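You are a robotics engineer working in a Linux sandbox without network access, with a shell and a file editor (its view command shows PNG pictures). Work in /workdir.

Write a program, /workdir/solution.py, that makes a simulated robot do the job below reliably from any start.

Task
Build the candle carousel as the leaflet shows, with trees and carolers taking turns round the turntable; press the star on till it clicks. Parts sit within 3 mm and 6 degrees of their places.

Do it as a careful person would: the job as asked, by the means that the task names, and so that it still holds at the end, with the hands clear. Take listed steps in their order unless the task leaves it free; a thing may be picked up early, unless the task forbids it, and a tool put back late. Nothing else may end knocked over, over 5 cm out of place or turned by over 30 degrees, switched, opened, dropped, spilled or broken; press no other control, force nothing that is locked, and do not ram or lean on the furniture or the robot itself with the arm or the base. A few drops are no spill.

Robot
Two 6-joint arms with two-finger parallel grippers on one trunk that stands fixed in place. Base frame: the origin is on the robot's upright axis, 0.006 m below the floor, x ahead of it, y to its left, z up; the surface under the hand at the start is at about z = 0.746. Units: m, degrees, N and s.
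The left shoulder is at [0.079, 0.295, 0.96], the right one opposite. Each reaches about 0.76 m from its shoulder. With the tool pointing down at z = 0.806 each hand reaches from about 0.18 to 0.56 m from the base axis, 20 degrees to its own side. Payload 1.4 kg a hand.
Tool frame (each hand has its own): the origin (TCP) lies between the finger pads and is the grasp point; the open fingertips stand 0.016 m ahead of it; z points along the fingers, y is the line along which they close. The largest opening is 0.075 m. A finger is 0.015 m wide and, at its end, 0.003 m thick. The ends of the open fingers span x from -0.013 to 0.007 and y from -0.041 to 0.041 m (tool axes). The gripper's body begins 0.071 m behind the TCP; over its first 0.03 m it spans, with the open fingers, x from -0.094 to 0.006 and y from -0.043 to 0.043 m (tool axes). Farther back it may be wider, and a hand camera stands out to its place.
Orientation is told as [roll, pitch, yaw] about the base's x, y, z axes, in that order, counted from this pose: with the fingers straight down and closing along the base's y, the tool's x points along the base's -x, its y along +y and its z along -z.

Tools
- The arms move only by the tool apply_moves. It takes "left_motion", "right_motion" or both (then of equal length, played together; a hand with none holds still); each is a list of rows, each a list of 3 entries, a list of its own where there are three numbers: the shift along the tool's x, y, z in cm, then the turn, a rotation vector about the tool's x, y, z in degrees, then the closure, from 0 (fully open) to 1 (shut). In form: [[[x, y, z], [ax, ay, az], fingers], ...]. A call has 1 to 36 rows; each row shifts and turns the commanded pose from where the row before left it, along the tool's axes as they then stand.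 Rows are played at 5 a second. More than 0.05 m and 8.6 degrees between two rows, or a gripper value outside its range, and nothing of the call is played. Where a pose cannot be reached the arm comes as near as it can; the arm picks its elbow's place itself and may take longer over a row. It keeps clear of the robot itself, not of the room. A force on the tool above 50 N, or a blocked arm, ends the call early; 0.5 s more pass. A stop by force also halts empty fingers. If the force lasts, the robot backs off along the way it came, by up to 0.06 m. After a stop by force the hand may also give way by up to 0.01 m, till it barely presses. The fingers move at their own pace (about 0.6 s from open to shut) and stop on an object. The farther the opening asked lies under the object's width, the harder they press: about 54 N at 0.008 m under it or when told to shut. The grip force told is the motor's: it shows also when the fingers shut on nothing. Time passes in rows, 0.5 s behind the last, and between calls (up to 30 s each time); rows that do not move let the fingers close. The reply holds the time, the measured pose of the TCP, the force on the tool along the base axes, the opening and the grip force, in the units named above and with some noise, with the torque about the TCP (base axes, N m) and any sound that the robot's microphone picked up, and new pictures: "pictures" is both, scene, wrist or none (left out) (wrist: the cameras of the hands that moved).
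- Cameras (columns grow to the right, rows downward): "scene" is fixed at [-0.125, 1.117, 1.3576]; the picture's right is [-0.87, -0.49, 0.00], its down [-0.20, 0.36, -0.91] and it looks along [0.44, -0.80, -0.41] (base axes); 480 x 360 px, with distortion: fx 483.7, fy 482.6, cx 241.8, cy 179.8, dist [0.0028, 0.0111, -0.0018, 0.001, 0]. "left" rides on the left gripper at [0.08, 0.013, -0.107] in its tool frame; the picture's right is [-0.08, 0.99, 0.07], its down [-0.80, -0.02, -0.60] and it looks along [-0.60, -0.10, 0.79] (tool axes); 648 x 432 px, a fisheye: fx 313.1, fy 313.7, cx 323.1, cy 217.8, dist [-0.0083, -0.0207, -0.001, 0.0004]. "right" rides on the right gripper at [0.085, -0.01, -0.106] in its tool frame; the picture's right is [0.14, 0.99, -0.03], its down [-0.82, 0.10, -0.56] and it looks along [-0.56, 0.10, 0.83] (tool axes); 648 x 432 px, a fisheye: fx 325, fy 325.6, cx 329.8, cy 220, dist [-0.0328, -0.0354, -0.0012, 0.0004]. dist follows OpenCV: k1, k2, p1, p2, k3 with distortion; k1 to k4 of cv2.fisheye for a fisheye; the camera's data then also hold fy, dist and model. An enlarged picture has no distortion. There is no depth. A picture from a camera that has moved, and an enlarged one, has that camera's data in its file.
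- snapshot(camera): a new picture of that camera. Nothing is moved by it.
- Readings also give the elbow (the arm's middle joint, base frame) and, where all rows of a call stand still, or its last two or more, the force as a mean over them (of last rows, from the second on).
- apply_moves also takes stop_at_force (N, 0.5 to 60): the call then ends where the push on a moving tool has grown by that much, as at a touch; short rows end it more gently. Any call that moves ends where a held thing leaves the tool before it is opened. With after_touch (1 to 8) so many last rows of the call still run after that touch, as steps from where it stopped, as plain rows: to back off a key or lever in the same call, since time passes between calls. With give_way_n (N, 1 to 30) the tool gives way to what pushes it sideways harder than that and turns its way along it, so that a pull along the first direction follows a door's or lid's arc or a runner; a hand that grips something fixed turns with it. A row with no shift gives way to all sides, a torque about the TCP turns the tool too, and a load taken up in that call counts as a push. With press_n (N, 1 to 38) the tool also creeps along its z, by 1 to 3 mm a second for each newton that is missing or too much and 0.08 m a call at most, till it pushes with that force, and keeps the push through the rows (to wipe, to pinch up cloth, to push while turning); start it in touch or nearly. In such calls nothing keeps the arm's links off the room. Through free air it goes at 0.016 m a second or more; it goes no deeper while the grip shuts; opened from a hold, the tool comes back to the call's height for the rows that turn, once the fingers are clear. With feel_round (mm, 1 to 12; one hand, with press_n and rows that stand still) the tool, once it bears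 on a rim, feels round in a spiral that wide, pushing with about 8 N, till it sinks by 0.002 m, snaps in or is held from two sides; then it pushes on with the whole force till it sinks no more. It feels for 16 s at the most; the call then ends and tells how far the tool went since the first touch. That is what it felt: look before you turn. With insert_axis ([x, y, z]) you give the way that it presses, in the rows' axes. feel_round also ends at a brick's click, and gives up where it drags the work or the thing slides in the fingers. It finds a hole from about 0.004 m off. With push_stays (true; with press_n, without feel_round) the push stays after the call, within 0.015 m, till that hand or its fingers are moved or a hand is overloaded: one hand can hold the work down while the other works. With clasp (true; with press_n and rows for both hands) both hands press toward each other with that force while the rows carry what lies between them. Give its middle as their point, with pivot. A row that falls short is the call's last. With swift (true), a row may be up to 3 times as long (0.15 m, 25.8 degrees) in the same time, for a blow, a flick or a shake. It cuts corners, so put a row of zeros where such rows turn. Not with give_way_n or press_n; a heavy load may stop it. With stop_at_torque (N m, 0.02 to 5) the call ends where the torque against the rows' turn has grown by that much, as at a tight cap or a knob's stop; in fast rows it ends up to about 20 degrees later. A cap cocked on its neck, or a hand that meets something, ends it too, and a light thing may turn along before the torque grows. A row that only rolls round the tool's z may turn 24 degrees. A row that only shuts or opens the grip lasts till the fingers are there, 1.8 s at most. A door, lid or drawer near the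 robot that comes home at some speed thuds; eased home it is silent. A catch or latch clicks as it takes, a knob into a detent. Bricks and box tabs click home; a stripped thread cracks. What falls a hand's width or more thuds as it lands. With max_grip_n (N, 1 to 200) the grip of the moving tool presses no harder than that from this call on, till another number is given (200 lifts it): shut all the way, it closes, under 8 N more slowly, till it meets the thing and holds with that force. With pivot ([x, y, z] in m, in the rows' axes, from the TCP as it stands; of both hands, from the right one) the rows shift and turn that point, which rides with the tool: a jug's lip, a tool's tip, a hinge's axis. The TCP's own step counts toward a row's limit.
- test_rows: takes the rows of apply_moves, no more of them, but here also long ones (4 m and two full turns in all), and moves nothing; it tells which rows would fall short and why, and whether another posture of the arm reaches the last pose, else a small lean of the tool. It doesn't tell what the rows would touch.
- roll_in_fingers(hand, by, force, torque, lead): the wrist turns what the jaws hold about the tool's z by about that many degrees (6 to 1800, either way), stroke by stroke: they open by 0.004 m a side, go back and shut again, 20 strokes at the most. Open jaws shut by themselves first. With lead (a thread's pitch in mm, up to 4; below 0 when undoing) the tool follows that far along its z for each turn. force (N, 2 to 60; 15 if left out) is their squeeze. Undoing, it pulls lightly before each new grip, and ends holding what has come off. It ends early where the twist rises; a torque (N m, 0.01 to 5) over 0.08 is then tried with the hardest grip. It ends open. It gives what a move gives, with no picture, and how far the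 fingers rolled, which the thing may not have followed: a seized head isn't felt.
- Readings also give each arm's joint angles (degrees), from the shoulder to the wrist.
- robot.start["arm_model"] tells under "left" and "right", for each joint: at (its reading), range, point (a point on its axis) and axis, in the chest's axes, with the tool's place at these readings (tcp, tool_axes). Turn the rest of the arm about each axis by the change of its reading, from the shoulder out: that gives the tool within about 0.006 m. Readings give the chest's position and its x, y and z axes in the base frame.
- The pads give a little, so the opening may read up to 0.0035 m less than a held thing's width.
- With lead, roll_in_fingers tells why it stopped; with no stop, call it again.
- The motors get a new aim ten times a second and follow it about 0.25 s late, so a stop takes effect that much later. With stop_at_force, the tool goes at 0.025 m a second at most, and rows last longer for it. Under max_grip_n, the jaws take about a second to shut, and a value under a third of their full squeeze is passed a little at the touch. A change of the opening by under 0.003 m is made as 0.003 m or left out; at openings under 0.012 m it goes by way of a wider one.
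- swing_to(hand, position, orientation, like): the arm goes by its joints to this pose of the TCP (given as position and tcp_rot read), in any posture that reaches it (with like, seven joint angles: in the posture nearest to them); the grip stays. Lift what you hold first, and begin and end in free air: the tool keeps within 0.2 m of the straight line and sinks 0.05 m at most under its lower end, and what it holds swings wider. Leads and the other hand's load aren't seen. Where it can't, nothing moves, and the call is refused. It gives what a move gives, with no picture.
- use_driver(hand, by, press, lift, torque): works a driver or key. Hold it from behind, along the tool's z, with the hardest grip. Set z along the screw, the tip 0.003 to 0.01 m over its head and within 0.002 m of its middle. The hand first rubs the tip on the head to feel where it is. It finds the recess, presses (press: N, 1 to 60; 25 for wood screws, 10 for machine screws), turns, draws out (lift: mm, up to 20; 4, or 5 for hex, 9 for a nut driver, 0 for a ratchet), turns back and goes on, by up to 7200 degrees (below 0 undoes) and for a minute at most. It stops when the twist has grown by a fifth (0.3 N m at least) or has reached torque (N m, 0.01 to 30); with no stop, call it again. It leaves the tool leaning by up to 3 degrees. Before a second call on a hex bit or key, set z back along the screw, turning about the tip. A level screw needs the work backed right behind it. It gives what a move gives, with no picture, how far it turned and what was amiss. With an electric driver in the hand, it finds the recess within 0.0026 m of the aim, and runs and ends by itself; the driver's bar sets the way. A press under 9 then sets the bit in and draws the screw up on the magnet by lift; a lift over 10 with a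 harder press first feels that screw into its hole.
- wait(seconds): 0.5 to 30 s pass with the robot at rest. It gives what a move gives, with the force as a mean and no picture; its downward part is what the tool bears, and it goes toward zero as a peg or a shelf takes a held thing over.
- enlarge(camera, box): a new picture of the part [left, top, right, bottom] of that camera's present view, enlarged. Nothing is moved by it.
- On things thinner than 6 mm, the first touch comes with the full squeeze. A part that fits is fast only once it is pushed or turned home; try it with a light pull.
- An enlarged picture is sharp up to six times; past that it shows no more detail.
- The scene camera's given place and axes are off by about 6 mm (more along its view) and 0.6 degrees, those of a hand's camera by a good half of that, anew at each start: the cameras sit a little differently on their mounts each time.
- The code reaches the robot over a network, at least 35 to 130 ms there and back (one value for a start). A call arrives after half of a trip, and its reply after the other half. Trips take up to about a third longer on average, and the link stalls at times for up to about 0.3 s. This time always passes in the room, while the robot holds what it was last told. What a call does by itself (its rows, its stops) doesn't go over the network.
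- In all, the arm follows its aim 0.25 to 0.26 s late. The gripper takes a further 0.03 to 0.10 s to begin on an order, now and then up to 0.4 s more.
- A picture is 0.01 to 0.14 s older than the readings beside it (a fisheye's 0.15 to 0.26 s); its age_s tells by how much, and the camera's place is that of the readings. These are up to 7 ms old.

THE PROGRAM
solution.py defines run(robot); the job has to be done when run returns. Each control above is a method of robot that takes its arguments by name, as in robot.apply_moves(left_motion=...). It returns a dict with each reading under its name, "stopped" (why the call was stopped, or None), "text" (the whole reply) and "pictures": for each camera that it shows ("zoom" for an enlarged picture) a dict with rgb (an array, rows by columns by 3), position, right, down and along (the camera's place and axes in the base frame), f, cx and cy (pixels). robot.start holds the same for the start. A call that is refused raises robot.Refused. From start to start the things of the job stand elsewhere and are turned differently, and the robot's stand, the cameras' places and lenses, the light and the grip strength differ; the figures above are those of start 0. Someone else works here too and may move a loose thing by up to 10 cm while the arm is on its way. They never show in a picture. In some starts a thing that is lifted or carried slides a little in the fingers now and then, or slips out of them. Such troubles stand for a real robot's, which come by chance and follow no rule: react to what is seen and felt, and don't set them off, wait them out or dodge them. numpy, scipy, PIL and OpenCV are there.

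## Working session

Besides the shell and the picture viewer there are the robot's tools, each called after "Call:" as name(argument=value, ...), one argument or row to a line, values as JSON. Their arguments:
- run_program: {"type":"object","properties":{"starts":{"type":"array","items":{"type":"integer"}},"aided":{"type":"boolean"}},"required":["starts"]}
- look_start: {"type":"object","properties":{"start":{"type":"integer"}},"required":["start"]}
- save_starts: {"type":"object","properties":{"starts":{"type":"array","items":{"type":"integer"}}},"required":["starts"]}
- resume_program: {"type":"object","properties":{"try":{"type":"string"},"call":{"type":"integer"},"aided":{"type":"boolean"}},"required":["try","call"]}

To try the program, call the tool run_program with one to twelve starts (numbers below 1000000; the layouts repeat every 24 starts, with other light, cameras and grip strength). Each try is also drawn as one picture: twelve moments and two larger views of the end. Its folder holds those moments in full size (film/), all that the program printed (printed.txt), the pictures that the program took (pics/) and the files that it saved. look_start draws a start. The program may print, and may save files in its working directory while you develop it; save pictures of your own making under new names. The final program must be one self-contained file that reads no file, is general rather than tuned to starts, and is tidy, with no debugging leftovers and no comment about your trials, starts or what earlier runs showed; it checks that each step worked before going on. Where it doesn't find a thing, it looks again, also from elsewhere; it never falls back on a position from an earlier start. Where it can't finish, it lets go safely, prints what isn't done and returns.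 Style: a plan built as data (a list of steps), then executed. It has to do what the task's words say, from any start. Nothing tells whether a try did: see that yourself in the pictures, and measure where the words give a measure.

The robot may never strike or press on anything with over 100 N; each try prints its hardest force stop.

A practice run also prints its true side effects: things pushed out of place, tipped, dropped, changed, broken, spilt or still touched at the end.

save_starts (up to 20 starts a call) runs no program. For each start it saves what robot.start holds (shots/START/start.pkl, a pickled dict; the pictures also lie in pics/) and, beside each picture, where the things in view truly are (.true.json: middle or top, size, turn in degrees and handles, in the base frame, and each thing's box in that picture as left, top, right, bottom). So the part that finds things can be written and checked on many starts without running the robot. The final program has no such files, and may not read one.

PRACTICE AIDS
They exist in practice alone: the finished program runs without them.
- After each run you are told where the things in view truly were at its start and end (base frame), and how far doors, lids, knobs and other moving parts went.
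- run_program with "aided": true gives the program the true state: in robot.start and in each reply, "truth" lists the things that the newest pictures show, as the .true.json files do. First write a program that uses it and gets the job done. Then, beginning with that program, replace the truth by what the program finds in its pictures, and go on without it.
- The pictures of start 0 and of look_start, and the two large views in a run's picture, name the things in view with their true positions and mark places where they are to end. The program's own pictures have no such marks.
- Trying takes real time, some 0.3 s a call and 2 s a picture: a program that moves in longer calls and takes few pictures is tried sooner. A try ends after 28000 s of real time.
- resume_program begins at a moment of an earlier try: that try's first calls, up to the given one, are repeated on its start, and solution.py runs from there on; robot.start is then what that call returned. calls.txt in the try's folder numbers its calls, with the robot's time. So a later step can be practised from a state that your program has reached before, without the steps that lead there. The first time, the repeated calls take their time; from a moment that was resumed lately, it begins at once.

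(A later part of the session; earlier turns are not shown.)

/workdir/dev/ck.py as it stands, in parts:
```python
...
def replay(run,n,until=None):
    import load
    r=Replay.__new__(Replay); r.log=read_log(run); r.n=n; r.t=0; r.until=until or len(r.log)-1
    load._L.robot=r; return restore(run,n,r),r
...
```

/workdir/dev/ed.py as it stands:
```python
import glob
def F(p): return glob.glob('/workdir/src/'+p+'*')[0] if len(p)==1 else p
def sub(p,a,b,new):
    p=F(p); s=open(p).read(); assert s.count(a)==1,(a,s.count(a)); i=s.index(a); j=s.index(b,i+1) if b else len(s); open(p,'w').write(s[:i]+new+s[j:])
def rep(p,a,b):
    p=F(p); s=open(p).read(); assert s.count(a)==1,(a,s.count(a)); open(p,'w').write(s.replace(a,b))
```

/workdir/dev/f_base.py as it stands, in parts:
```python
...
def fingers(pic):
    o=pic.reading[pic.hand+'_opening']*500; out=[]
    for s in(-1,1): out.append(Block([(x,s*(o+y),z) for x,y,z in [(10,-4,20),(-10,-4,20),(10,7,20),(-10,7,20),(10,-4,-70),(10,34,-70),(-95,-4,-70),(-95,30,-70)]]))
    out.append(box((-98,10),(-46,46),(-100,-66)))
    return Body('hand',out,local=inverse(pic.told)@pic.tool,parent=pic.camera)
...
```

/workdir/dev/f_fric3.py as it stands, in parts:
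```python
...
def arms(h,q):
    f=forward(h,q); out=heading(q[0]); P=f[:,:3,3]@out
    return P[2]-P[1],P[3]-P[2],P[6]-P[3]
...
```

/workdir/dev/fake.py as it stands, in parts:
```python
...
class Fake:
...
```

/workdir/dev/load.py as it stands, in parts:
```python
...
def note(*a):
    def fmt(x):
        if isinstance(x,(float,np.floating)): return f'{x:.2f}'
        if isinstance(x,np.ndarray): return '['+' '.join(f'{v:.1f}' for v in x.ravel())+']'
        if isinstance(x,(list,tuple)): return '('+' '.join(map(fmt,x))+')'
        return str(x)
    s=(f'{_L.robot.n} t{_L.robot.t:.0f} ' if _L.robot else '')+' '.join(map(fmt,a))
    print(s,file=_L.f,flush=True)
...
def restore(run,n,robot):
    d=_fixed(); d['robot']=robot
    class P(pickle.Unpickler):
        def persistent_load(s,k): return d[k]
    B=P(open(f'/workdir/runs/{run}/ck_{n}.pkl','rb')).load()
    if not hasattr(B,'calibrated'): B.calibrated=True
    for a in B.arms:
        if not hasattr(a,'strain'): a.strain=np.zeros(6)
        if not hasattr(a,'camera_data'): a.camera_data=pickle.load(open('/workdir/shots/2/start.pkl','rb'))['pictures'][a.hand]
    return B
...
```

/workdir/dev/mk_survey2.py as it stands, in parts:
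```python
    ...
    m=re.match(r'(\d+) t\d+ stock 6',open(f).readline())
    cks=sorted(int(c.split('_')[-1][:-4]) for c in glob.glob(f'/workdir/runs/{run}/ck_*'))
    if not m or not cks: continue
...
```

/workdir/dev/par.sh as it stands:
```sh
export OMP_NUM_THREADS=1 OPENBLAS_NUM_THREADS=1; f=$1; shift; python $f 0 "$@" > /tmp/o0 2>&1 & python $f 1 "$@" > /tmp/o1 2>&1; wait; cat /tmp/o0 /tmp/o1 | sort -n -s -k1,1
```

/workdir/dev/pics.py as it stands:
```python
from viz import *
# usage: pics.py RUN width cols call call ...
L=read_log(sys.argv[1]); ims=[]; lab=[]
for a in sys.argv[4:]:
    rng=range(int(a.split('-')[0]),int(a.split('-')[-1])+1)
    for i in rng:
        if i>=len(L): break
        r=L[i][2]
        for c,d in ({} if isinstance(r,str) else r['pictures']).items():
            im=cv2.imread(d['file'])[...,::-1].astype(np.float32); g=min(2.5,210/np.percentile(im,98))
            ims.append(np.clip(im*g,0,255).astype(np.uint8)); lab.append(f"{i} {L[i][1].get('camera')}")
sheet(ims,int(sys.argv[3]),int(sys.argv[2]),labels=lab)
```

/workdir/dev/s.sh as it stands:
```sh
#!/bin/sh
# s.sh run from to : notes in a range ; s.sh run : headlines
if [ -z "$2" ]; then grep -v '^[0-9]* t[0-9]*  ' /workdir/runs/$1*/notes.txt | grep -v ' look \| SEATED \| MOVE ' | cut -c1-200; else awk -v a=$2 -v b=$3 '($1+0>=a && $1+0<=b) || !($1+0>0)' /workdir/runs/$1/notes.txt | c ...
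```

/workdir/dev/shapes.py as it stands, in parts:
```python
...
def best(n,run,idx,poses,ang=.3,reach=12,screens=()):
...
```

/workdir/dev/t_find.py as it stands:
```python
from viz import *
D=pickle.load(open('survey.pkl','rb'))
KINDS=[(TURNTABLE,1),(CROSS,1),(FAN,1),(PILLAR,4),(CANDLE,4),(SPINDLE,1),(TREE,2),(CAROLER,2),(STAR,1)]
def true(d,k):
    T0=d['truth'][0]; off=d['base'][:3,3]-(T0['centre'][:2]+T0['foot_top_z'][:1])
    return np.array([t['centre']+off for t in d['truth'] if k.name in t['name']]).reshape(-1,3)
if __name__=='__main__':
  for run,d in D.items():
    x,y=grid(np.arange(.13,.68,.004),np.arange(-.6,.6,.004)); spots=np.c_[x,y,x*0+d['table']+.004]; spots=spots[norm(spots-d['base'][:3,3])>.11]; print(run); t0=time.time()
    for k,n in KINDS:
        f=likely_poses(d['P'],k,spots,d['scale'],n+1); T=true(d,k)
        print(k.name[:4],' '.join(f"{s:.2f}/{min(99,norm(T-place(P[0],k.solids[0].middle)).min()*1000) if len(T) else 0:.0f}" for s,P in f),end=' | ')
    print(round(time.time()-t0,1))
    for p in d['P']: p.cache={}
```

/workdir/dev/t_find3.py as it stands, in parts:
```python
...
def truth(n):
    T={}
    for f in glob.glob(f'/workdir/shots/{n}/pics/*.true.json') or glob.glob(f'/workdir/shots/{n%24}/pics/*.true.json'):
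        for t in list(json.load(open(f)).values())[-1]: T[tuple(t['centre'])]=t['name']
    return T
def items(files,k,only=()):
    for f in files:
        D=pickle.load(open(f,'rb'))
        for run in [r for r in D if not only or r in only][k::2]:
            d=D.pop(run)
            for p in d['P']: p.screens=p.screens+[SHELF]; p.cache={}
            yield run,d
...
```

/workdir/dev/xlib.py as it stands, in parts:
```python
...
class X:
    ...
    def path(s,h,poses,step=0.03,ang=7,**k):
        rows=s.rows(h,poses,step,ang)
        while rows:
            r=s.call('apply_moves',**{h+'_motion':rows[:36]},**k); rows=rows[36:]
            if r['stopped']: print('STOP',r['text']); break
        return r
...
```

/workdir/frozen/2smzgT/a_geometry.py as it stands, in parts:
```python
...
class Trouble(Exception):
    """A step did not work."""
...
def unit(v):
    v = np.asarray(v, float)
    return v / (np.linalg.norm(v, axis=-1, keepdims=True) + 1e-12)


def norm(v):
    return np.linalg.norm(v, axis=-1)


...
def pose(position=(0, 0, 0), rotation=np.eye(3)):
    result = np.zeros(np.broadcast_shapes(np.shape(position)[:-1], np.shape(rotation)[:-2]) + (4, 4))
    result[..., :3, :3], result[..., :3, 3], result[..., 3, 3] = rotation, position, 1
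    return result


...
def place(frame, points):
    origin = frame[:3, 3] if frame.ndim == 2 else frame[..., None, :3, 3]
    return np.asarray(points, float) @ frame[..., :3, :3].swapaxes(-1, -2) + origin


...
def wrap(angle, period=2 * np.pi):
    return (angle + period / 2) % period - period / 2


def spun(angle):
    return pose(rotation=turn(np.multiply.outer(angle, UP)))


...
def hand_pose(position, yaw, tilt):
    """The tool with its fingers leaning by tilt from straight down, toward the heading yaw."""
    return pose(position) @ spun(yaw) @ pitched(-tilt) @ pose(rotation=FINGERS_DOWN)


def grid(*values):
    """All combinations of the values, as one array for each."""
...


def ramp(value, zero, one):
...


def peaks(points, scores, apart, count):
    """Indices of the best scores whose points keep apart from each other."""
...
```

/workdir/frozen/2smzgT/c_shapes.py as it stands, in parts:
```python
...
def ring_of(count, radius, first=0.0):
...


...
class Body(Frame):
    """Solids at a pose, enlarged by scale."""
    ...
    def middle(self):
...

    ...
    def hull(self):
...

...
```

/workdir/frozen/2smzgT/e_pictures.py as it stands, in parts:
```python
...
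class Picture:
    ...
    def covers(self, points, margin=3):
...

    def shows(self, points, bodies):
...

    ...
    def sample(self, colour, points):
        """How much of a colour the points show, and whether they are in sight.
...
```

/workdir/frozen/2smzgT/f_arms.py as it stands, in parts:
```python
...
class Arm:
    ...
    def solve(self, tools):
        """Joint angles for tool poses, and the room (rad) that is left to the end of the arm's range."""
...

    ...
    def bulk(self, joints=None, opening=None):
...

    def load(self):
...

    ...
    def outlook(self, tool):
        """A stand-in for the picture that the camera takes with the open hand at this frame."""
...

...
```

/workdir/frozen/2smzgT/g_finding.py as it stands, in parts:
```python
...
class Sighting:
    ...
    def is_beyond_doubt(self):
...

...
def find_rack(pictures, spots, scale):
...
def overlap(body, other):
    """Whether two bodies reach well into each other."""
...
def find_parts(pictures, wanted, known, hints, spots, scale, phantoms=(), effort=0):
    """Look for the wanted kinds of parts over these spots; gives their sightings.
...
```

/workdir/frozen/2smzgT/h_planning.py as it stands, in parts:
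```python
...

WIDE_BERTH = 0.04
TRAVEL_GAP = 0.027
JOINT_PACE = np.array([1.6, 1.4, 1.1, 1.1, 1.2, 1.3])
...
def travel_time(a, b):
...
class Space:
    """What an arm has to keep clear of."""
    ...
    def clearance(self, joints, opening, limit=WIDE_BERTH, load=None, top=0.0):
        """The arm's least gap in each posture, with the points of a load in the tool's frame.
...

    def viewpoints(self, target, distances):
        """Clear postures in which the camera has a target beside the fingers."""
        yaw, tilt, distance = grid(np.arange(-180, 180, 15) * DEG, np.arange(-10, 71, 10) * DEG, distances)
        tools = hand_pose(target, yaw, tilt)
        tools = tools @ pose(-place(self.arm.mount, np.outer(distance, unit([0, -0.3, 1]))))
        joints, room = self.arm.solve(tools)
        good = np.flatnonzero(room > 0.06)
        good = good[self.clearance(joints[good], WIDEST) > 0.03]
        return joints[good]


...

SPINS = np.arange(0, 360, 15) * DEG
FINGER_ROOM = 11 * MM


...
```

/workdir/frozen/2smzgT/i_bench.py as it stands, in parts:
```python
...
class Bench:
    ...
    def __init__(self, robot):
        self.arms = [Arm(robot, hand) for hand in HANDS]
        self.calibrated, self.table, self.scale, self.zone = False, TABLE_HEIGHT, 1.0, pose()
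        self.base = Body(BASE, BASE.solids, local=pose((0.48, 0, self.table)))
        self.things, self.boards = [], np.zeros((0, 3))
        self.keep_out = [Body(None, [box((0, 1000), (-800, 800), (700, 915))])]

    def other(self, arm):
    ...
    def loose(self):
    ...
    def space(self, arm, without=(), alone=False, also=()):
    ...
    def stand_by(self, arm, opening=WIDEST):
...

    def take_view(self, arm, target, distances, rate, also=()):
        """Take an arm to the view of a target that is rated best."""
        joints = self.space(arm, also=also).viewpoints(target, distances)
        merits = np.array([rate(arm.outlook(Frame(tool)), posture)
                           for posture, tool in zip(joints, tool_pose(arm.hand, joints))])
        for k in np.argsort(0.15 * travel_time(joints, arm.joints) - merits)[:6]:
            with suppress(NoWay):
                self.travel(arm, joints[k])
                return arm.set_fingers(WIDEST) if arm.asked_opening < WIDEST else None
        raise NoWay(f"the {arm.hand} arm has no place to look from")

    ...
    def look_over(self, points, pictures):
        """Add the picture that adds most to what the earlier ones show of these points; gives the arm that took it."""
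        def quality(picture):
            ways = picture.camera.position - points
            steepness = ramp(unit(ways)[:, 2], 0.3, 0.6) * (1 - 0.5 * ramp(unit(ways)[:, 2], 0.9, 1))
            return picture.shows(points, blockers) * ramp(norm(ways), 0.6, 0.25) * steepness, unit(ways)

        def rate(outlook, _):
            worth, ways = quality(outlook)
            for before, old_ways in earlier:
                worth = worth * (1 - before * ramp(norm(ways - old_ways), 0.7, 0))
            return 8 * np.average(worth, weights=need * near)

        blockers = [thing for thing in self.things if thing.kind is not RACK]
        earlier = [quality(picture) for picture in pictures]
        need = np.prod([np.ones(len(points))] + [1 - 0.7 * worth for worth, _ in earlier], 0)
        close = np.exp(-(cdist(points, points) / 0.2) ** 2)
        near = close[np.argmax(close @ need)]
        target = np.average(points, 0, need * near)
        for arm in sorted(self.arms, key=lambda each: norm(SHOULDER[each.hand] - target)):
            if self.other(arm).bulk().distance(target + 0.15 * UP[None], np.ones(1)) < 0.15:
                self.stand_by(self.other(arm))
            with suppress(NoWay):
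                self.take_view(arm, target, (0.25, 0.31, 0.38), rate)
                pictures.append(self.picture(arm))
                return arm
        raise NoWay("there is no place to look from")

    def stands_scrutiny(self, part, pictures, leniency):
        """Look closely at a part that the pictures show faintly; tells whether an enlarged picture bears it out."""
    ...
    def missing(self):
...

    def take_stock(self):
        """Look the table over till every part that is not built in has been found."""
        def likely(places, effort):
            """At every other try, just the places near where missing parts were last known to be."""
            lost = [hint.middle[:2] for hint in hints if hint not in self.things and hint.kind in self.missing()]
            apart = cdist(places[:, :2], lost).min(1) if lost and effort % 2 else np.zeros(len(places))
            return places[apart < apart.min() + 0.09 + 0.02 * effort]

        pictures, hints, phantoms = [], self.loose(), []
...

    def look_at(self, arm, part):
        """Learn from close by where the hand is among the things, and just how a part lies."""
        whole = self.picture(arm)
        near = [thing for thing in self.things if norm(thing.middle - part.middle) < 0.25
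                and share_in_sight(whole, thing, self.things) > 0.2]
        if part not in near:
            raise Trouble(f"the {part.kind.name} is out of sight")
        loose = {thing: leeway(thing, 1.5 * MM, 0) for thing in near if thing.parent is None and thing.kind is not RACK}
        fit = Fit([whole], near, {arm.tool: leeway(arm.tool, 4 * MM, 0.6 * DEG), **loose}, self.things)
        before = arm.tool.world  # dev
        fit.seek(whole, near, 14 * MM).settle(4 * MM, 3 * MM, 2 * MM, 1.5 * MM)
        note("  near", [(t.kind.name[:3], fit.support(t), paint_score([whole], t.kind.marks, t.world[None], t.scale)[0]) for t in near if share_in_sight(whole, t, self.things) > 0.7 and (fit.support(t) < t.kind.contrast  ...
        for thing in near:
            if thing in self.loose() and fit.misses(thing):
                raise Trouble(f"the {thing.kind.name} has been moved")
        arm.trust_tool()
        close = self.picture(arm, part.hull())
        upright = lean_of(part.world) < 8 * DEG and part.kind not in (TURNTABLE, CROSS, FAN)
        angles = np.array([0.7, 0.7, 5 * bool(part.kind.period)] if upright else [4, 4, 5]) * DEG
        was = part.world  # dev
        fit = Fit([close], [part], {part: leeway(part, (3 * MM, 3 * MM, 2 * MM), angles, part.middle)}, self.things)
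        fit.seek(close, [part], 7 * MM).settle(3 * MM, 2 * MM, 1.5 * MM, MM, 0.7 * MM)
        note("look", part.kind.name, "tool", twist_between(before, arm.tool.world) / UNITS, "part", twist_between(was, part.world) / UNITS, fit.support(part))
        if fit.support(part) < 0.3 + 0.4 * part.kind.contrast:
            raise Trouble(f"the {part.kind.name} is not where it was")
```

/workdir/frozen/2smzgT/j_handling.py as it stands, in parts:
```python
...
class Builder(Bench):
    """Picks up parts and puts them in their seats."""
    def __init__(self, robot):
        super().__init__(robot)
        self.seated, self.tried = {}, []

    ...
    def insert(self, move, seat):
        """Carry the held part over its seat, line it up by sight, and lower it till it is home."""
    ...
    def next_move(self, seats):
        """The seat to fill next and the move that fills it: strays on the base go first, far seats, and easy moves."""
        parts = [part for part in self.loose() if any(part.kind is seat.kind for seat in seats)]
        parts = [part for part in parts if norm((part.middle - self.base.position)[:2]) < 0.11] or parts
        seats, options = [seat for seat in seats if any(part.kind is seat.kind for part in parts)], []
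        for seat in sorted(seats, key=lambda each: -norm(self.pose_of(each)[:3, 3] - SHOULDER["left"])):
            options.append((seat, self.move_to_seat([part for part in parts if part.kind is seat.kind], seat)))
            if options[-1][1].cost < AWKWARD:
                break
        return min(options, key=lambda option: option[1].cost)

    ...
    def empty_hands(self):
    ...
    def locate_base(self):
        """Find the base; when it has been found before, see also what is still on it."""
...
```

```bash
cd /workdir/dev; cat fake.py t_plan.py; sed -n 1,60p viz.py | cut -c1-220
```

```text
"""A robot that only has kinematics."""
from load import *
class Fake:
    class Refused(Exception): pass
    def __init__(s,start):
        s.start=pickle.load(open(f'/workdir/shots/{start}/start.pkl','rb')); s.last=dict(s.start); s.t=0; s.n=0; s.pics=0
        s.aim={h:pose(s.start[h+'_position'],Rotation.from_euler('xyz',s.start[h+'_tcp_rot'],degrees=True).as_matrix()@FINGERS_DOWN) for h in HANDS}; s.trail=[]
    def apply_moves(s,**k):
        s.n+=1
        for h in HANDS:
            for sh,rv,g in k.get(h+'_motion',[]):
                assert norm(sh)<=5 and norm(rv)<=8.6,(sh,rv)
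                s.aim[h]=s.aim[h]@pose(np.array(sh)/100,turn(np.array(rv)*DEG)); s.last[h+'_opening']=.075*(1-g); s.t+=.2
            s.last[h+'_position']=s.aim[h][:3,3]; s.last[h+'_tcp_rot']=Rotation.from_matrix(s.aim[h][:3,:3]@FINGERS_DOWN).as_euler('xyz',degrees=True)
        s.t+=.6; return dict(s.last)
from t_find import *
from fake import Fake
R=pickle.load(open('cand.pkl','rb'))
K={k.name:k for k in list(KIT)+[RACK]}
def scene(run):
    d=D[run]; B=Builder(Fake(int(run[9:]))); B.table,B.scale=d['table'],d['scale']; 
    B.zone=F=pose(d['base'][:3,3])@spun(wrap(yaw_of(d['base']),np.pi/2)); B.base=Body(BASE,BASE.solids,B.scale,F)
    for a,(e,m) in zip(B.arms,d['arms']): a.errors,a.mount=e,m
    B.keep_out=[Body(None,LEAFLET,local=F)]
    B.things=[B.base]+[Body(K[n],K[n].solids,B.scale,W) for n,W,*_ in R[run]]
    spots=B.spots(8*MM); amount,seen=np.sum([p.sample("warm",spots) for p in d['P']],0); B.boards=spots[(amount>.75*seen)&(norm(spots-B.base.position)>.125)]
    for p in d['P']: p.cache={}
    return B
def tilt(m): return round(np.arccos(-m.grip[2,2])/DEG)
if __name__=='__main__':
  runs=[r for r in D if len(sys.argv)<3 or r[9:] in sys.argv[2:]]
  for run in runs[int(sys.argv[1])::2]:
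    B=scene(run); t0=time.time(); B.base.world=shifted(B.base.world,B.handy_place()); msg=f"{run[9:]}"
    for st in PLAN:
        if st.action is not Builder.fill: continue
        for _ in st.seats:
            empty=[s for s in st.seats if s not in B.seated]
            if not any(p.kind is s.kind for p in B.loose() for s in empty): msg+=' ?'; s=empty[0]; b=Body(s.kind,s.kind.solids,B.scale,B.pose_of(s)); b.ride_on(B.bearer(s)); B.things.append(b); break
            seat,m=B.next_move(empty)
            if m.cost>2.5: msg+=f' {seat.kind.name[:3]}{m.arm.hand[0].upper()}{tilt(m)}/{m.cost:.1f}'+'_'*bool(lean_of(m.part.world)>.8)+'H'*(m.grips.hold.heights==(9,))
            if m.cost>AWKWARD:
                d=B.plan_detour(m.part,seat); msg+=f'>{d.cost:.1f}'+('h%d'%d.grips.hold.heights[0] if d.grips else '')
            m.part.world=B.pose_of(seat); m.part.ride_on(B.bearer(seat)); B.seated[seat]=m.part
    print(msg,round(time.time()-t0),'s',flush=True)
from load import *
def draw(pic,bodies,others=(),up=1,gain=None,crop=False):
    im=pic.rgb.astype(np.float32); g=gain or min(2.5,200/np.percentile(im,98)); im=np.clip(im*g,0,255).astype(np.uint8)
    im=cv2.resize(im,None,fx=up,fy=up,interpolation=cv2.INTER_CUBIC); allp=[]
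    for b in bodies:
        t=Trace(pic,b,list(bodies)+list(others),spacing=5/up)
        for p,s in zip(t.pixels,t.support()):
            q=(p+.5)*up-.5; allp.append(q)
            cv2.circle(im,(int(q[0]*16),int(q[1]*16)),12,(0,255,255) if s>.4 else (60,60,255),-1,cv2.LINE_AA,4)
    if crop and allp:
        a=np.maximum(np.min(allp,0)-25,0).astype(int); b=(np.max(allp,0)+25).astype(int); im=im[a[1]:b[1],a[0]:b[0]]
    return im
def sheet(ims,cols=3,w=None,out='/tmp/m.png',labels=None):
    if w: ims=[cv2.resize(i,None,fx=w/max(i.shape[:2]),fy=w/max(i.shape[:2]),interpolation=cv2.INTER_AREA) for i in ims]
    W=max(i.shape[1] for i in ims);H=max(i.shape[0] for i in ims)
    S=np.zeros((H*((len(ims)+cols-1)//cols),W*min(cols,len(ims)),3),np.uint8)
    for k,i in enumerate(ims):
        y,x=k//cols*H,k%cols*W; S[y:y+i.shape[0],x:x+i.shape[1]]=i
        cv2.putText(S,str(labels[k] if labels else k),(x+3,y+14),0,.45,(255,255,0),1,cv2.LINE_AA)
    cv2.imwrite(out,S[...,::-1])
def read_tool(r,h): return pose(r[h+'_position'],Rotation.from_euler('xyz',r[h+'_tcp_rot'],degrees=True).as_matrix()@FINGERS_DOWN)
def xviews(run):
    log=pickle.load(open(f'/workdir/runs/{run}/log.pkl','rb')); out=[]; last=None; cams={}
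    for i,(name,k,r,cmd) in enumerate(log):
        if 'left_position' in r: last=r; cams={}
        for c,d in r['pictures'].items():
            h=k['camera'] if c=='zoom' else c
            if h=='scene': continue
            if h not in cams: cams[h]=Frame(camera_pose(d))
            p=Picture(d,cams[h]); p.hand=h; p.call=i; p.reading=last; p.told=camera_pose(d); p.tool=read_tool(last,h); p.cmd=cmd; p.zoom=c=='zoom'; out.append(p)
    return log,out
class PairFit(Fit):
    def __init__(s,pairs,loose,others=()):
        super().__init__([],[],loose,others); s.pairs=pairs
    def trace(s,reach):
        s.traces=[t for t in (Trace(p,b,s.others) for p,b in s.pairs) if len(t.points)>3]
        for t in s.traces: t.match(reach)
        return bool(s.traces)
def fit_shape(make,par,free,items,reaches=(1.5*MM,1*MM,.6*MM,.4*MM,.4*MM),sig=1.0,others=()):
    """items: list of (pairs of picture and body, loose dict). make(par, body)."""
    par=dict(par); p0=dict(par)
    for reach in reaches:
        n=len(free); H=np.eye(n)/sig**2; g=-np.array([par[k]-p0[k] for k in free])/sig**2; back=[]
        for pairs,loose in items:
            for pic,body in pairs: body.solids=make(par,body)
            F=PairFit(pairs,loose,others).settle(reach); A=[];B=[];R=[];W=[]
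            for pic,body in pairs:
                step=max(4*pic.grain(body.position),.3*MM); eye=pic.camera.position; sol=body.solids
                P,D,O=body.outline(eye,step); seen=pic.shows(P+SKIN*O,[body]+list(others))
                if seen.sum()<5: continue
                t=Trace(pic,body); t.local=place(inverse(body.world),P[seen]); t.directions=D[seen]@body.world[:3,:3]; t.update(); t.match(reach)
                J=[]
                for k in free:
                    body.solids=make({**par,k:par[k]+1e-5},body); Q=body.outline(eye,step)[0]
                    J.append(((Q-P)[seen]*t.pull).sum(1)/1e-5 if len(Q)==len(P) and np.abs(Q-P).max()<1e-5 else np.zeros(seen.sum()))
                body.solids=sol; wd=max(t.reach*.35,.7)
                b=t.weights*np.exp(-.5*(t.offsets/wd)**2); tot=b.sum(1)+1e-9
                A.append(np.array(J).T); B.append(np.einsum('ni,nik->nk',t.pull,F.motion(t.points,body,pic.camera))); R.append(t.offsets[np.arange(len(b)),b.argmax(1)]); W.append(tot/(tot+.15)/(2*wd)**2)
            if not A: continue
            A,B,R,W=map(np.concatenate,(A,B,R,W)); BB=np.linalg.inv((B.T*W)@B+np.eye(B.shape[1])); AB=(A.T*W)@B
```

```bash
cd /workdir/dev; cat > t_view.py <<'E'
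from t_find3 import *
from fake import Fake
import load
class Done(Exception): pass
def base_of(n):
    for f in glob.glob(f'/workdir/shots/{n}/pics/*.true.json'):
        for t in list(json.load(open(f)).values())[-1]:
            if 'base' in t['name']: return t
for n in (list(map(int,sys.argv[2:])) or range(24))[int(sys.argv[1])::2]:
    t=base_of(n); B=Builder(Fake(n)); c=np.array(t['centre']); yaw=[v for k,v in t.items() if 'turn' in k or 'yaw' in k][0]
    B.table=c[2]-.016; B.zone=B.base.world=pose((*c[:2],B.table))@spun(wrap(yaw*DEG,np.pi/2)); B.things=[B.base]
    B.keep_out=[Body(None,s,local=B.zone) for s in (LEAFLET,ROUND_THE_BASE)]
    for a in B.arms: B.stand_by(a)
    P=[]
    def picture(arm,points=None):
        p=arm.outlook(arm.tool); p.screens.append(B.other(arm).bulk()); p.hand=arm.hand[0]; P.append(p); return p
    def stop(*a): raise Done()
    B.picture=picture; load.find_rack=stop; t0=time.time(); s0=B.arms[0].robot.t; msg=''
    try: B.take_stock()
    except Done: pass
    except Trouble as e: msg=str(e)
    T={c:k for c,k in truth(n).items() if 'base' not in k}; C=np.array(list(T)); C=np.r_[C]
    D=np.array([np.where(p.shows(C+.02*UP,[])&p.shows(C-.015*UP,[]),norm(C-p.camera.position),9) for p in P]); D.sort(0)
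    print(n,'%.2f'%c[0],''.join(p.hand for p in P),'nearest max %.2f mean %.2f'%(D[0].max(),D[0].clip(0,1).mean()),'second max %.2f'%D[1].max() if len(D)>1 else '','views<.42: min %d mean %.1f'%((D<.42).sum(0).min(),(D<.42).sum(0).mean()),round(time.time()-t0),'s',round(B.arms[0].robot.t-s0),msg,flush=True)
E
sh par.sh t_view.py
```

```text
0 0.49 llllrr nearest max 0.38 mean 0.31 second max 0.86 views<.42: min 1 mean 3.0 0 s 20 
1 0.47 llllrr nearest max 0.35 mean 0.32 second max 0.40 views<.42: min 2 mean 2.9 0 s 16 
2 0.48 llllrr nearest max 0.39 mean 0.32 second max 0.41 views<.42: min 2 mean 3.2 0 s 20 
3 0.42 llllrr nearest max 0.37 mean 0.31 second max 0.64 views<.42: min 1 mean 3.2 0 s 20 
4 0.58 llllrr nearest max 0.38 mean 0.31 second max 0.86 views<.42: min 1 mean 3.1 0 s 19 
5 0.47 llllrr nearest max 0.39 mean 0.32 second max 0.70 views<.42: min 1 mean 2.7 0 s 20 
6 0.48 llllrr nearest max 0.39 mean 0.33 second max 0.83 views<.42: min 1 mean 3.1 0 s 20 
7 0.50 llllrr nearest max 0.38 mean 0.31 second max 0.80 views<.42: min 1 mean 2.8 0 s 19 
8 0.40 llllrr nearest max 0.37 mean 0.33 second max 0.81 views<.42: min 1 mean 3.1 0 s 15 
9 0.57 llllrr nearest max 0.36 mean 0.32 second max 0.42 views<.42: min 1 mean 2.9 0 s 18 
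10 0.59 llllrr nearest max 0.39 mean 0.31 second max 0.43 views<.42: min 1 mean 3.3 0 s 17 
11 0.47 llllrr nearest max 0.35 mean 0.31 second max 9.00 views<.42: min 1 mean 2.7 0 s 18 
12 0.43 llllrr nearest max 0.32 mean 0.30 second max 0.37 views<.42: min 2 mean 3.3 0 s 18 
13 0.51 llllrr nearest max 0.33 mean 0.30 second max 0.48 views<.42: min 1 mean 2.9 0 s 17 
14 0.47 llllrr nearest max 0.35 mean 0.32 second max 0.39 views<.42: min 2 mean 3.1 0 s 18 
15 0.51 llllrr nearest max 0.38 mean 0.31 second max 0.42 views<.42: min 1 mean 2.9 0 s 20 
16 0.56 llllrr nearest max 0.40 mean 0.31 second max 0.43 views<.42: min 1 mean 2.8 0 s 17 
17 0.38 llllrr nearest max 0.32 mean 0.31 second max 0.38 views<.42: min 2 mean 3.3 0 s 18 
18 0.54 llllrr nearest max 0.40 mean 0.35 second max 0.92 views<.42: min 1 mean 2.0 0 s 15 
19 0.51 llllrr nearest max 0.38 mean 0.31 second max 0.74 views<.42: min 1 mean 3.1 0 s 16 
20 0.40 llllrr nearest max 0.40 mean 0.32 second max 0.44 views<.42: min 1 mean 2.9 0 s 23 
21 0.48 llllrr nearest max 0.38 mean 0.32 second max 0.40 views<.42: min 2 mean 3.3 0 s 17 
22 0.42 llllrr nearest max 0.36 mean 0.31 second max 0.89 views<.42: min 1 mean 2.9 0 s 19 
23 0.40 llrrrr nearest max 0.37 mean 0.32 second max 0.48 views<.42: min 1 mean 2.7 0 s 21 
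```

```bash
cd /workdir/dev; ls ../runs/028_start65/ck_* ../runs/028_start64/ck_* | head -9 | tr '\n' ' '; cat > q.py <<'E'
from ck import *
import load
for run in ('028_start65','028_start64'):
    n=min(int(c.split('_')[-1][:-4]) for c in glob.glob(f'/workdir/runs/{run}/ck_*'))
    B,r=replay(run,n)
    vp=Space.viewpoints
    def spy(s,t,d):
        j=vp(s,t,d); print(s.arm.hand,t,len(j)); return j
    Space.viewpoints=spy
    def stop(*a): raise Trouble('done')
    load.find_rack=load.find_parts=stop
    print(run,n,B.base.position,B.arms[0].errors/DEG)
    try: B.empty_hands(); B.locate_base(); B.take_stock()
    except Trouble as e: print(e)
    Space.viewpoints=vp
E
python q.py; sh s.sh 028_start64 44 56
```

```text
../runs/028_start64/ck_118.pkl ../runs/028_start64/ck_143.pkl ../runs/028_start64/ck_167.pkl ../runs/028_start64/ck_192.pkl ../runs/028_start64/ck_217.pkl ../runs/028_start64/ck_240.pkl ../runs/028_start64/ck_267.pkl ../runs/028_start64/ck_299.pkl ../runs/028_start64/ck_323.pkl 028_start65 50 [0.37 0.   0.73] [-1.13  0.5  -0.61  0.66 -0.73 -2.47  0.27  0.09]
left [0.37 0.   0.73] 155
left [0.3  0.29 0.78] 68
left [0.27 0.29 0.78] 54
left [0.25 0.32 0.78] 50
left [0.2  0.28 0.79] 10
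right [ 0.26 -0.03  0.79] 94
right [ 0.24 -0.02  0.78] 90
right [ 0.27 -0.33  0.79] 81
right [ 0.25 -0.32  0.78] 67
done
028_start64 51 [0.56 0.   0.74] [-1.06  0.65 -0.38 -2.51 -1.73  2.98  0.75  0.15]
left [0.56 0.   0.74] 29
left [0.43 0.28 0.8 ] 56
left [0.42 0.31 0.79] 59
left [0.43 0.28 0.79] 45
left [0.47 0.33 0.79] 35
right [ 0.5  -0.02  0.8 ] 29
left [0.5  0.01 0.79] 13
right [ 0.49 -0.33  0.8 ] 53
right [ 0.52 -0.32  0.79] 34
done
45 t69 stock 6 ((candle 0.76) (turntable 0.81) (fan 0.40)) ()
48 t95  scrutiny candle [505.1 163.7 786.4] 1.30 merit 0.82 0.73 spare 0.14
51 t100  scrutiny turntable [477.2 -381.9 771.8] 0.58 merit 0.79 0.91 spare 0.32
51 t100 TROUBLE find the parts : there is no place to look from 
```

```bash
cd /workdir/dev && cat > /tmp/e.py <<'E'
import sys; sys.path.insert(0,'/workdir/dev')
from ed import *
sub('h','    def viewpoints(self','\n\n# ----','''    def viewpoints(self, targets, distances):
        """Clear postures in which the camera has one of the targets beside the fingers."""
        targets = np.atleast_2d(targets)
        index, yaw, tilt, distance = grid(range(len(targets)), SPINS, np.arange(-30, 71, 10) * DEG, distances)
        tools = hand_pose(targets[index], yaw, tilt)
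        tools = tools @ pose(-place(self.arm.mount, np.outer(distance, unit([0, -0.3, 1]))))
        joints, room = self.arm.solve(tools)
        joints = np.random.default_rng(0).permutation(joints[room > 0.06])[:2000]
        return joints[self.clearance(joints, WIDEST) > 0.03][:500] if len(joints) else joints
''')
rep('h','SPINS = np.arange(0, 360, 15) * DEG\n','')
rep('h','WIDE_BERTH = 0.04\n','SPINS = np.arange(0, 360, 15) * DEG\nWIDE_BERTH = 0.04\n')
rep('i','''    def take_view(self, arm, target, distances, rate, also=()):
        """Take an arm to the view of a target that is rated best."""
        joints = self.space(arm, also=also).viewpoints(target, distances)
''','''    def take_view(self, arm, targets, distances, rate, also=()):
        """Take an arm to the view of a target that is rated best."""
        joints = self.space(arm, also=also).viewpoints(targets, distances)
''')
rep('i','''        for k in np.argsort(0.15 * travel_time(joints, arm.joints) - merits)[:6]:
''','''        for k in peaks(joints, merits - 0.15 * travel_time(joints, arm.joints), 0.3, 6):
''')
rep('i','''            return picture.shows(points, blockers) * ramp(norm(ways), 0.6, 0.25) * steepness, unit(ways)
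''','''            seen = picture.shows(points, blockers) * (0.4 + 0.6 * picture.covers(points, 30))
            return seen * ramp(norm(ways), 0.6, 0.25) * steepness, unit(ways)
''')
rep('i','''                self.take_view(arm, target, (0.25, 0.31, 0.38), rate)
''','''                self.take_view(arm, target + around, (0.25, 0.3, 0.35, 0.42), rate)
''')
rep('i','''        target = np.average(points, 0, need * near)
''','''        target, around = np.average(points, 0, need * near), np.r_[[0 * UP], ring_of(5, 0.06), ring_of(6, 0.13)]
''')
sub('i','    def take_stock(self):','    def look_at(self','''    def survey(self):
        """Pictures of all places where parts may be, and points that stand for these places."""
        x, y, z = grid(np.arange(-0.24, 0.07, 0.06), np.arange(-0.45, 0.46, 0.06), (0.02, 0.09))
        pictures, points = [], place(self.zone, np.c_[x, y, z])
        open_to_view = points[:, 0] > SHELF.hull()[:, 0].max() - 0.02
        for side in [y > 0.1] * 5 + [np.abs(y) < 0.1] * 2 * bool(self.lost) + [y < -0.1] * 3:
            self.look_over(points[side & open_to_view], pictures)
        return pictures, points[open_to_view]

    def take_stock(self):
        """Look the table over, again and again, for the parts that are not built in."""
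        def likely(places, effort):
            """At every other try, just the places near where missing parts were last known to be."""
            if not self.lost or effort % 2 == 0:
                return places
            apart = cdist(places[:, :2], [part.middle[:2] for part in self.lost]).min(1)
            return places[apart < apart.min() + 0.09 + 0.02 * effort]

        self.keep_out += self.loose()
        self.lost += self.loose()
        self.things = [thing for thing in self.things if thing not in self.lost]
        pictures, points = self.survey()
        spots, phantoms = self.spots(3 * MM), []
        radii = norm(self.base.own(spots))
        spots[:, 2] += np.select([(radii < 0.047) & bool(self.seated), radii < 0.1], [36 * self.scale, 17], 4) * MM
        for effort in range(6):
            for _ in range(2 * bool(effort)):
                self.look_over(likely(points, effort), pictures)
            if not any(thing.kind is RACK for thing in self.things):
                self.things += find_rack(pictures, self.spots(3 * MM), self.scale)
            sightings = find_parts(pictures, self.missing(), self.things, self.lost, likely(spots, effort), self.scale,
                                   phantoms, effort)
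            self.things += [sighting.body for sighting in sightings]
            note("stock", len(pictures), [(s.body.kind.name, round(s.merit, 2)) for s in sightings if not s.is_beyond_doubt()], [k.name for k in self.missing()])
            for part in (sighting.body for sighting in sightings if not sighting.is_beyond_doubt()):
                self.things.remove(part)
                (self.things if self.stands_scrutiny(part, pictures, 0.03 * effort) else phantoms).append(part)
            self.lost = [part for part in self.lost if part.kind in self.missing()
                         and not any(overlap(part, other) for other in self.loose())]
            if not self.missing():
                break
        self.keep_out[1:] = self.lost
        spots = self.spots(8 * MM)
        amount, seen = np.sum([picture.sample("warm", spots) for picture in pictures], 0)
        self.boards = spots[(amount > 0.75 * seen) & (norm(spots - self.base.position) > 0.125)]

''')
rep('i','self.things, self.boards = [], np.zeros((0, 3))','self.things, self.lost, self.seated, self.boards = [], [], {}, np.zeros((0, 3))')
rep('j','self.seated, self.tried = {}, []','self.tried = []')
rep('j','''        parts = [part for part in parts if norm(''','''        if not parts:
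            raise Trouble(f"the {seats[0].kind.name} was not found")
        parts = [part for part in parts if norm(''')
rep('/workdir/dev/load.py',"    if not hasattr(B,'calibrated')","    if not hasattr(B,'lost'): B.lost=[]\n    if not hasattr(B,'calibrated')")
E
python /tmp/e.py && sh par.sh t_view.py
```

```text
0 0.49 lllllrrr nearest max 0.33 mean 0.30 second max 0.86 views<.42: min 1 mean 3.8 3 s 24 
1 0.47 lllllrrr nearest max 0.34 mean 0.32 second max 0.39 views<.42: min 2 mean 3.3 2 s 31 
2 0.48 lllllrrr nearest max 0.40 mean 0.32 second max 0.48 views<.42: min 1 mean 3.5 3 s 25 
3 0.42 lllllrrr nearest max 0.38 mean 0.32 second max 0.40 views<.42: min 2 mean 4.0 3 s 25 
4 0.58 lllllrrr nearest max 0.39 mean 0.32 second max 0.48 views<.42: min 1 mean 3.5 3 s 27 
5 0.47 lllllrrr nearest max 0.36 mean 0.31 second max 0.39 views<.42: min 2 mean 3.7 3 s 23 
6 0.48 lllllrrr nearest max 0.34 mean 0.31 second max 0.39 views<.42: min 2 mean 3.6 3 s 24 
7 0.50 lllllrrr nearest max 0.38 mean 0.32 second max 0.45 views<.42: min 1 mean 3.6 3 s 25 
8 0.40 lllllrrr nearest max 0.33 mean 0.30 second max 0.35 views<.42: min 2 mean 4.2 3 s 27 
9 0.57 lllllrrr nearest max 0.34 mean 0.31 second max 0.39 views<.42: min 2 mean 3.1 3 s 26 
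10 0.59 lllllrrr nearest max 0.38 mean 0.30 second max 0.77 views<.42: min 1 mean 4.0 2 s 27 
11 0.47 lllllrrr nearest max 0.37 mean 0.31 second max 0.43 views<.42: min 1 mean 3.3 3 s 23 
12 0.43 lllllrrr nearest max 0.36 mean 0.31 second max 0.40 views<.42: min 2 mean 3.9 3 s 27 
13 0.51 lllllrrr nearest max 0.33 mean 0.30 second max 0.42 views<.42: min 1 mean 3.7 2 s 25 
14 0.47 lllllrrr nearest max 0.35 mean 0.30 second max 0.40 views<.42: min 2 mean 3.8 3 s 26 
15 0.51 lllllrrr nearest max 0.34 mean 0.30 second max 0.44 views<.42: min 1 mean 3.5 2 s 25 
16 0.56 lllllrrr nearest max 0.34 mean 0.30 second max 0.44 views<.42: min 1 mean 4.1 3 s 26 
17 0.38 lllllrrr nearest max 0.35 mean 0.30 second max 0.42 views<.42: min 1 mean 4.1 3 s 27 
18 0.54 lllllrrr nearest max 0.37 mean 0.32 second max 0.39 views<.42: min 2 mean 3.7 2 s 24 
19 0.51 lllllrrr nearest max 0.35 mean 0.30 second max 0.39 views<.42: min 2 mean 4.1 3 s 23 
20 0.40 lllllrrr nearest max 0.34 mean 0.31 second max 9.00 views<.42: min 1 mean 3.1 3 s 24 
21 0.48 lllllrrr nearest max 0.33 mean 0.31 second max 0.39 views<.42: min 3 mean 3.8 2 s 28 
22 0.42 lllllrrr nearest max 0.33 mean 0.30 second max 0.40 views<.42: min 2 mean 3.5 3 s 28 
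23 0.40 lllllrrr nearest max 0.34 mean 0.30 second max 0.37 views<.42: min 2 mean 3.9 3 s 32 
```

```bash
cd /workdir/dev; sh s.sh 028_start70 500 640 150 | grep -v ' build\|approach\|INSPECT'; python pics.py 028_start70 400 4 513-522 569-571
```

```text
501 t802  closed 12.60 of 13.74 [-0.0 0.0 0.1 0.0 0.0 -0.0] [0.1 -0.1 -0.6]
507 t816   load (0.81) [0.9 0.0 1.9 -0.1 0.9 0.0]
510 t821  bring [-0.2 -1.4 1.1 -0.2 0.1 -0.0] [-0.1 0.1 -0.6 -0.0 -0.0 -0.0] [0.4 0.3 -0.2]
512 t821   load (0.76) [-0.2 0.3 0.0 -0.1 -0.2 0.0]
512 t821  lined up [-2.3 -0.3 -0.3 0.2 0.1 -0.1]
513 t824  bring [-0.1 0.2 -0.1 -0.0 -0.0 0.0] [-0.1 0.2 -0.1 -0.0 -0.0 0.0] [0.2 0.3 -0.8]
515 t824   load (0.78) [-0.0 -0.0 0.0 0.0 -0.0 -0.0]
515 t824  lined up [-1.0 -0.6 -0.4 -0.0 -0.1 -0.3]
518 t827   load (0.73) [-0.5 -0.1 -2.0 0.1 0.0 -0.0]
518 t827  home 0.00 [0.3 0.6 -1.1 -0.2 0.2 0.2]
522 t832 SEATED candle [-1.0 4.7 -2.6 0.3 0.0 -0.0] (0.71 0.78) at [-87.0 4.5 16.1]
522 t832 TROUBLE stand the candles in the cups : the candle does not sit right 
548 t883 stock 8 ((candle 0.34)) ()
551 t891 scrutiny candle [304.2 -62.8 812.4] 3.77 merit 0.16 0.47 spare -0.32
555 t897 stock 11 ((candle 0.68)) ()
558 t915  scrutiny candle [255.1 -28.7 791.1] 0.98 merit 0.00 0.85 spare 0.02
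563 t925 stock 14 ((candle 0.42)) ()
567 t953  scrutiny candle [255.6 -29.3 791.1] 1.38 merit 0.62 0.88 spare 0.24
567 t953 BASE [336.2 -50.2 738.1] [0.0 0.0 0.0]
567 t953 MOVE candle [-85.0 0.0 18.8] right 1.68 tilt 16.00 (44 54)
570 t961   near ()
571 t961 look candle tool [0.4 -2.4 -3.0 -0.6 -0.3 -0.0] part [0.2 -2.4 -1.0 0.1 0.1 -0.0] 0.37
571 t961 TROUBLE stand the candles in the cups : the candle is not where it was 
599 t1013 stock 8 ((candle 0.36)) ()
602 t1022 scrutiny candle [338.3 -92.1 805.0] 3.03 merit 0.18 0.35 spare -0.43
606 t1027 stock 11 ((candle 0.75)) ()
609 t1047  scrutiny candle [254.8 -29.4 793.1] 1.23 merit 0.00 0.85 spare 0.02
614 t1058 stock 14 ((candle 0.49)) ()
618 t1085  scrutiny candle [255.2 -29.4 793.2] 1.24 merit 0.70 0.90 spare 0.28
618 t1085 BASE [336.0 -48.8 738.1] [0.0 0.0 0.0]
618 t1085 MOVE candle [-85.0 0.0 18.8] right 1.63 tilt 16.00 (44 54)
620 t1088   near ()
621 t1088 look candle tool [-0.0 0.3 -2.8 -0.1 -0.4 0.0] part [0.2 1.4 -0.8 0.7 0.4 0.0] 0.89
625 t1096  closed 12.60 of 13.74 [-0.3 -0.5 0.1 -0.2 0.1 0.1] [-0.4 -0.3 0.0]
631 t1107   load (0.66) [2.7 -0.4 0.3 0.3 1.0 -0.1]
632 t1110  bring [-0.1 0.0 0.6 0.1 -0.1 0.0] [-0.1 0.0 0.6 0.1 -0.1 0.0] [-0.4 0.1 1.0]
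634 t1110   load (0.66) [0.5 -0.1 0.2 -0.1 0.2 0.0]
634 t1110  lined up [-0.6 0.5 1.3 0.6 -0.0 0.1]
637 t1113   load (0.67) [-0.6 0.2 -1.2 -0.1 -0.2 0.0]
637 t1113  home 0.00 [-0.7 -0.1 -0.1 -0.4 -0.1 0.2]
```

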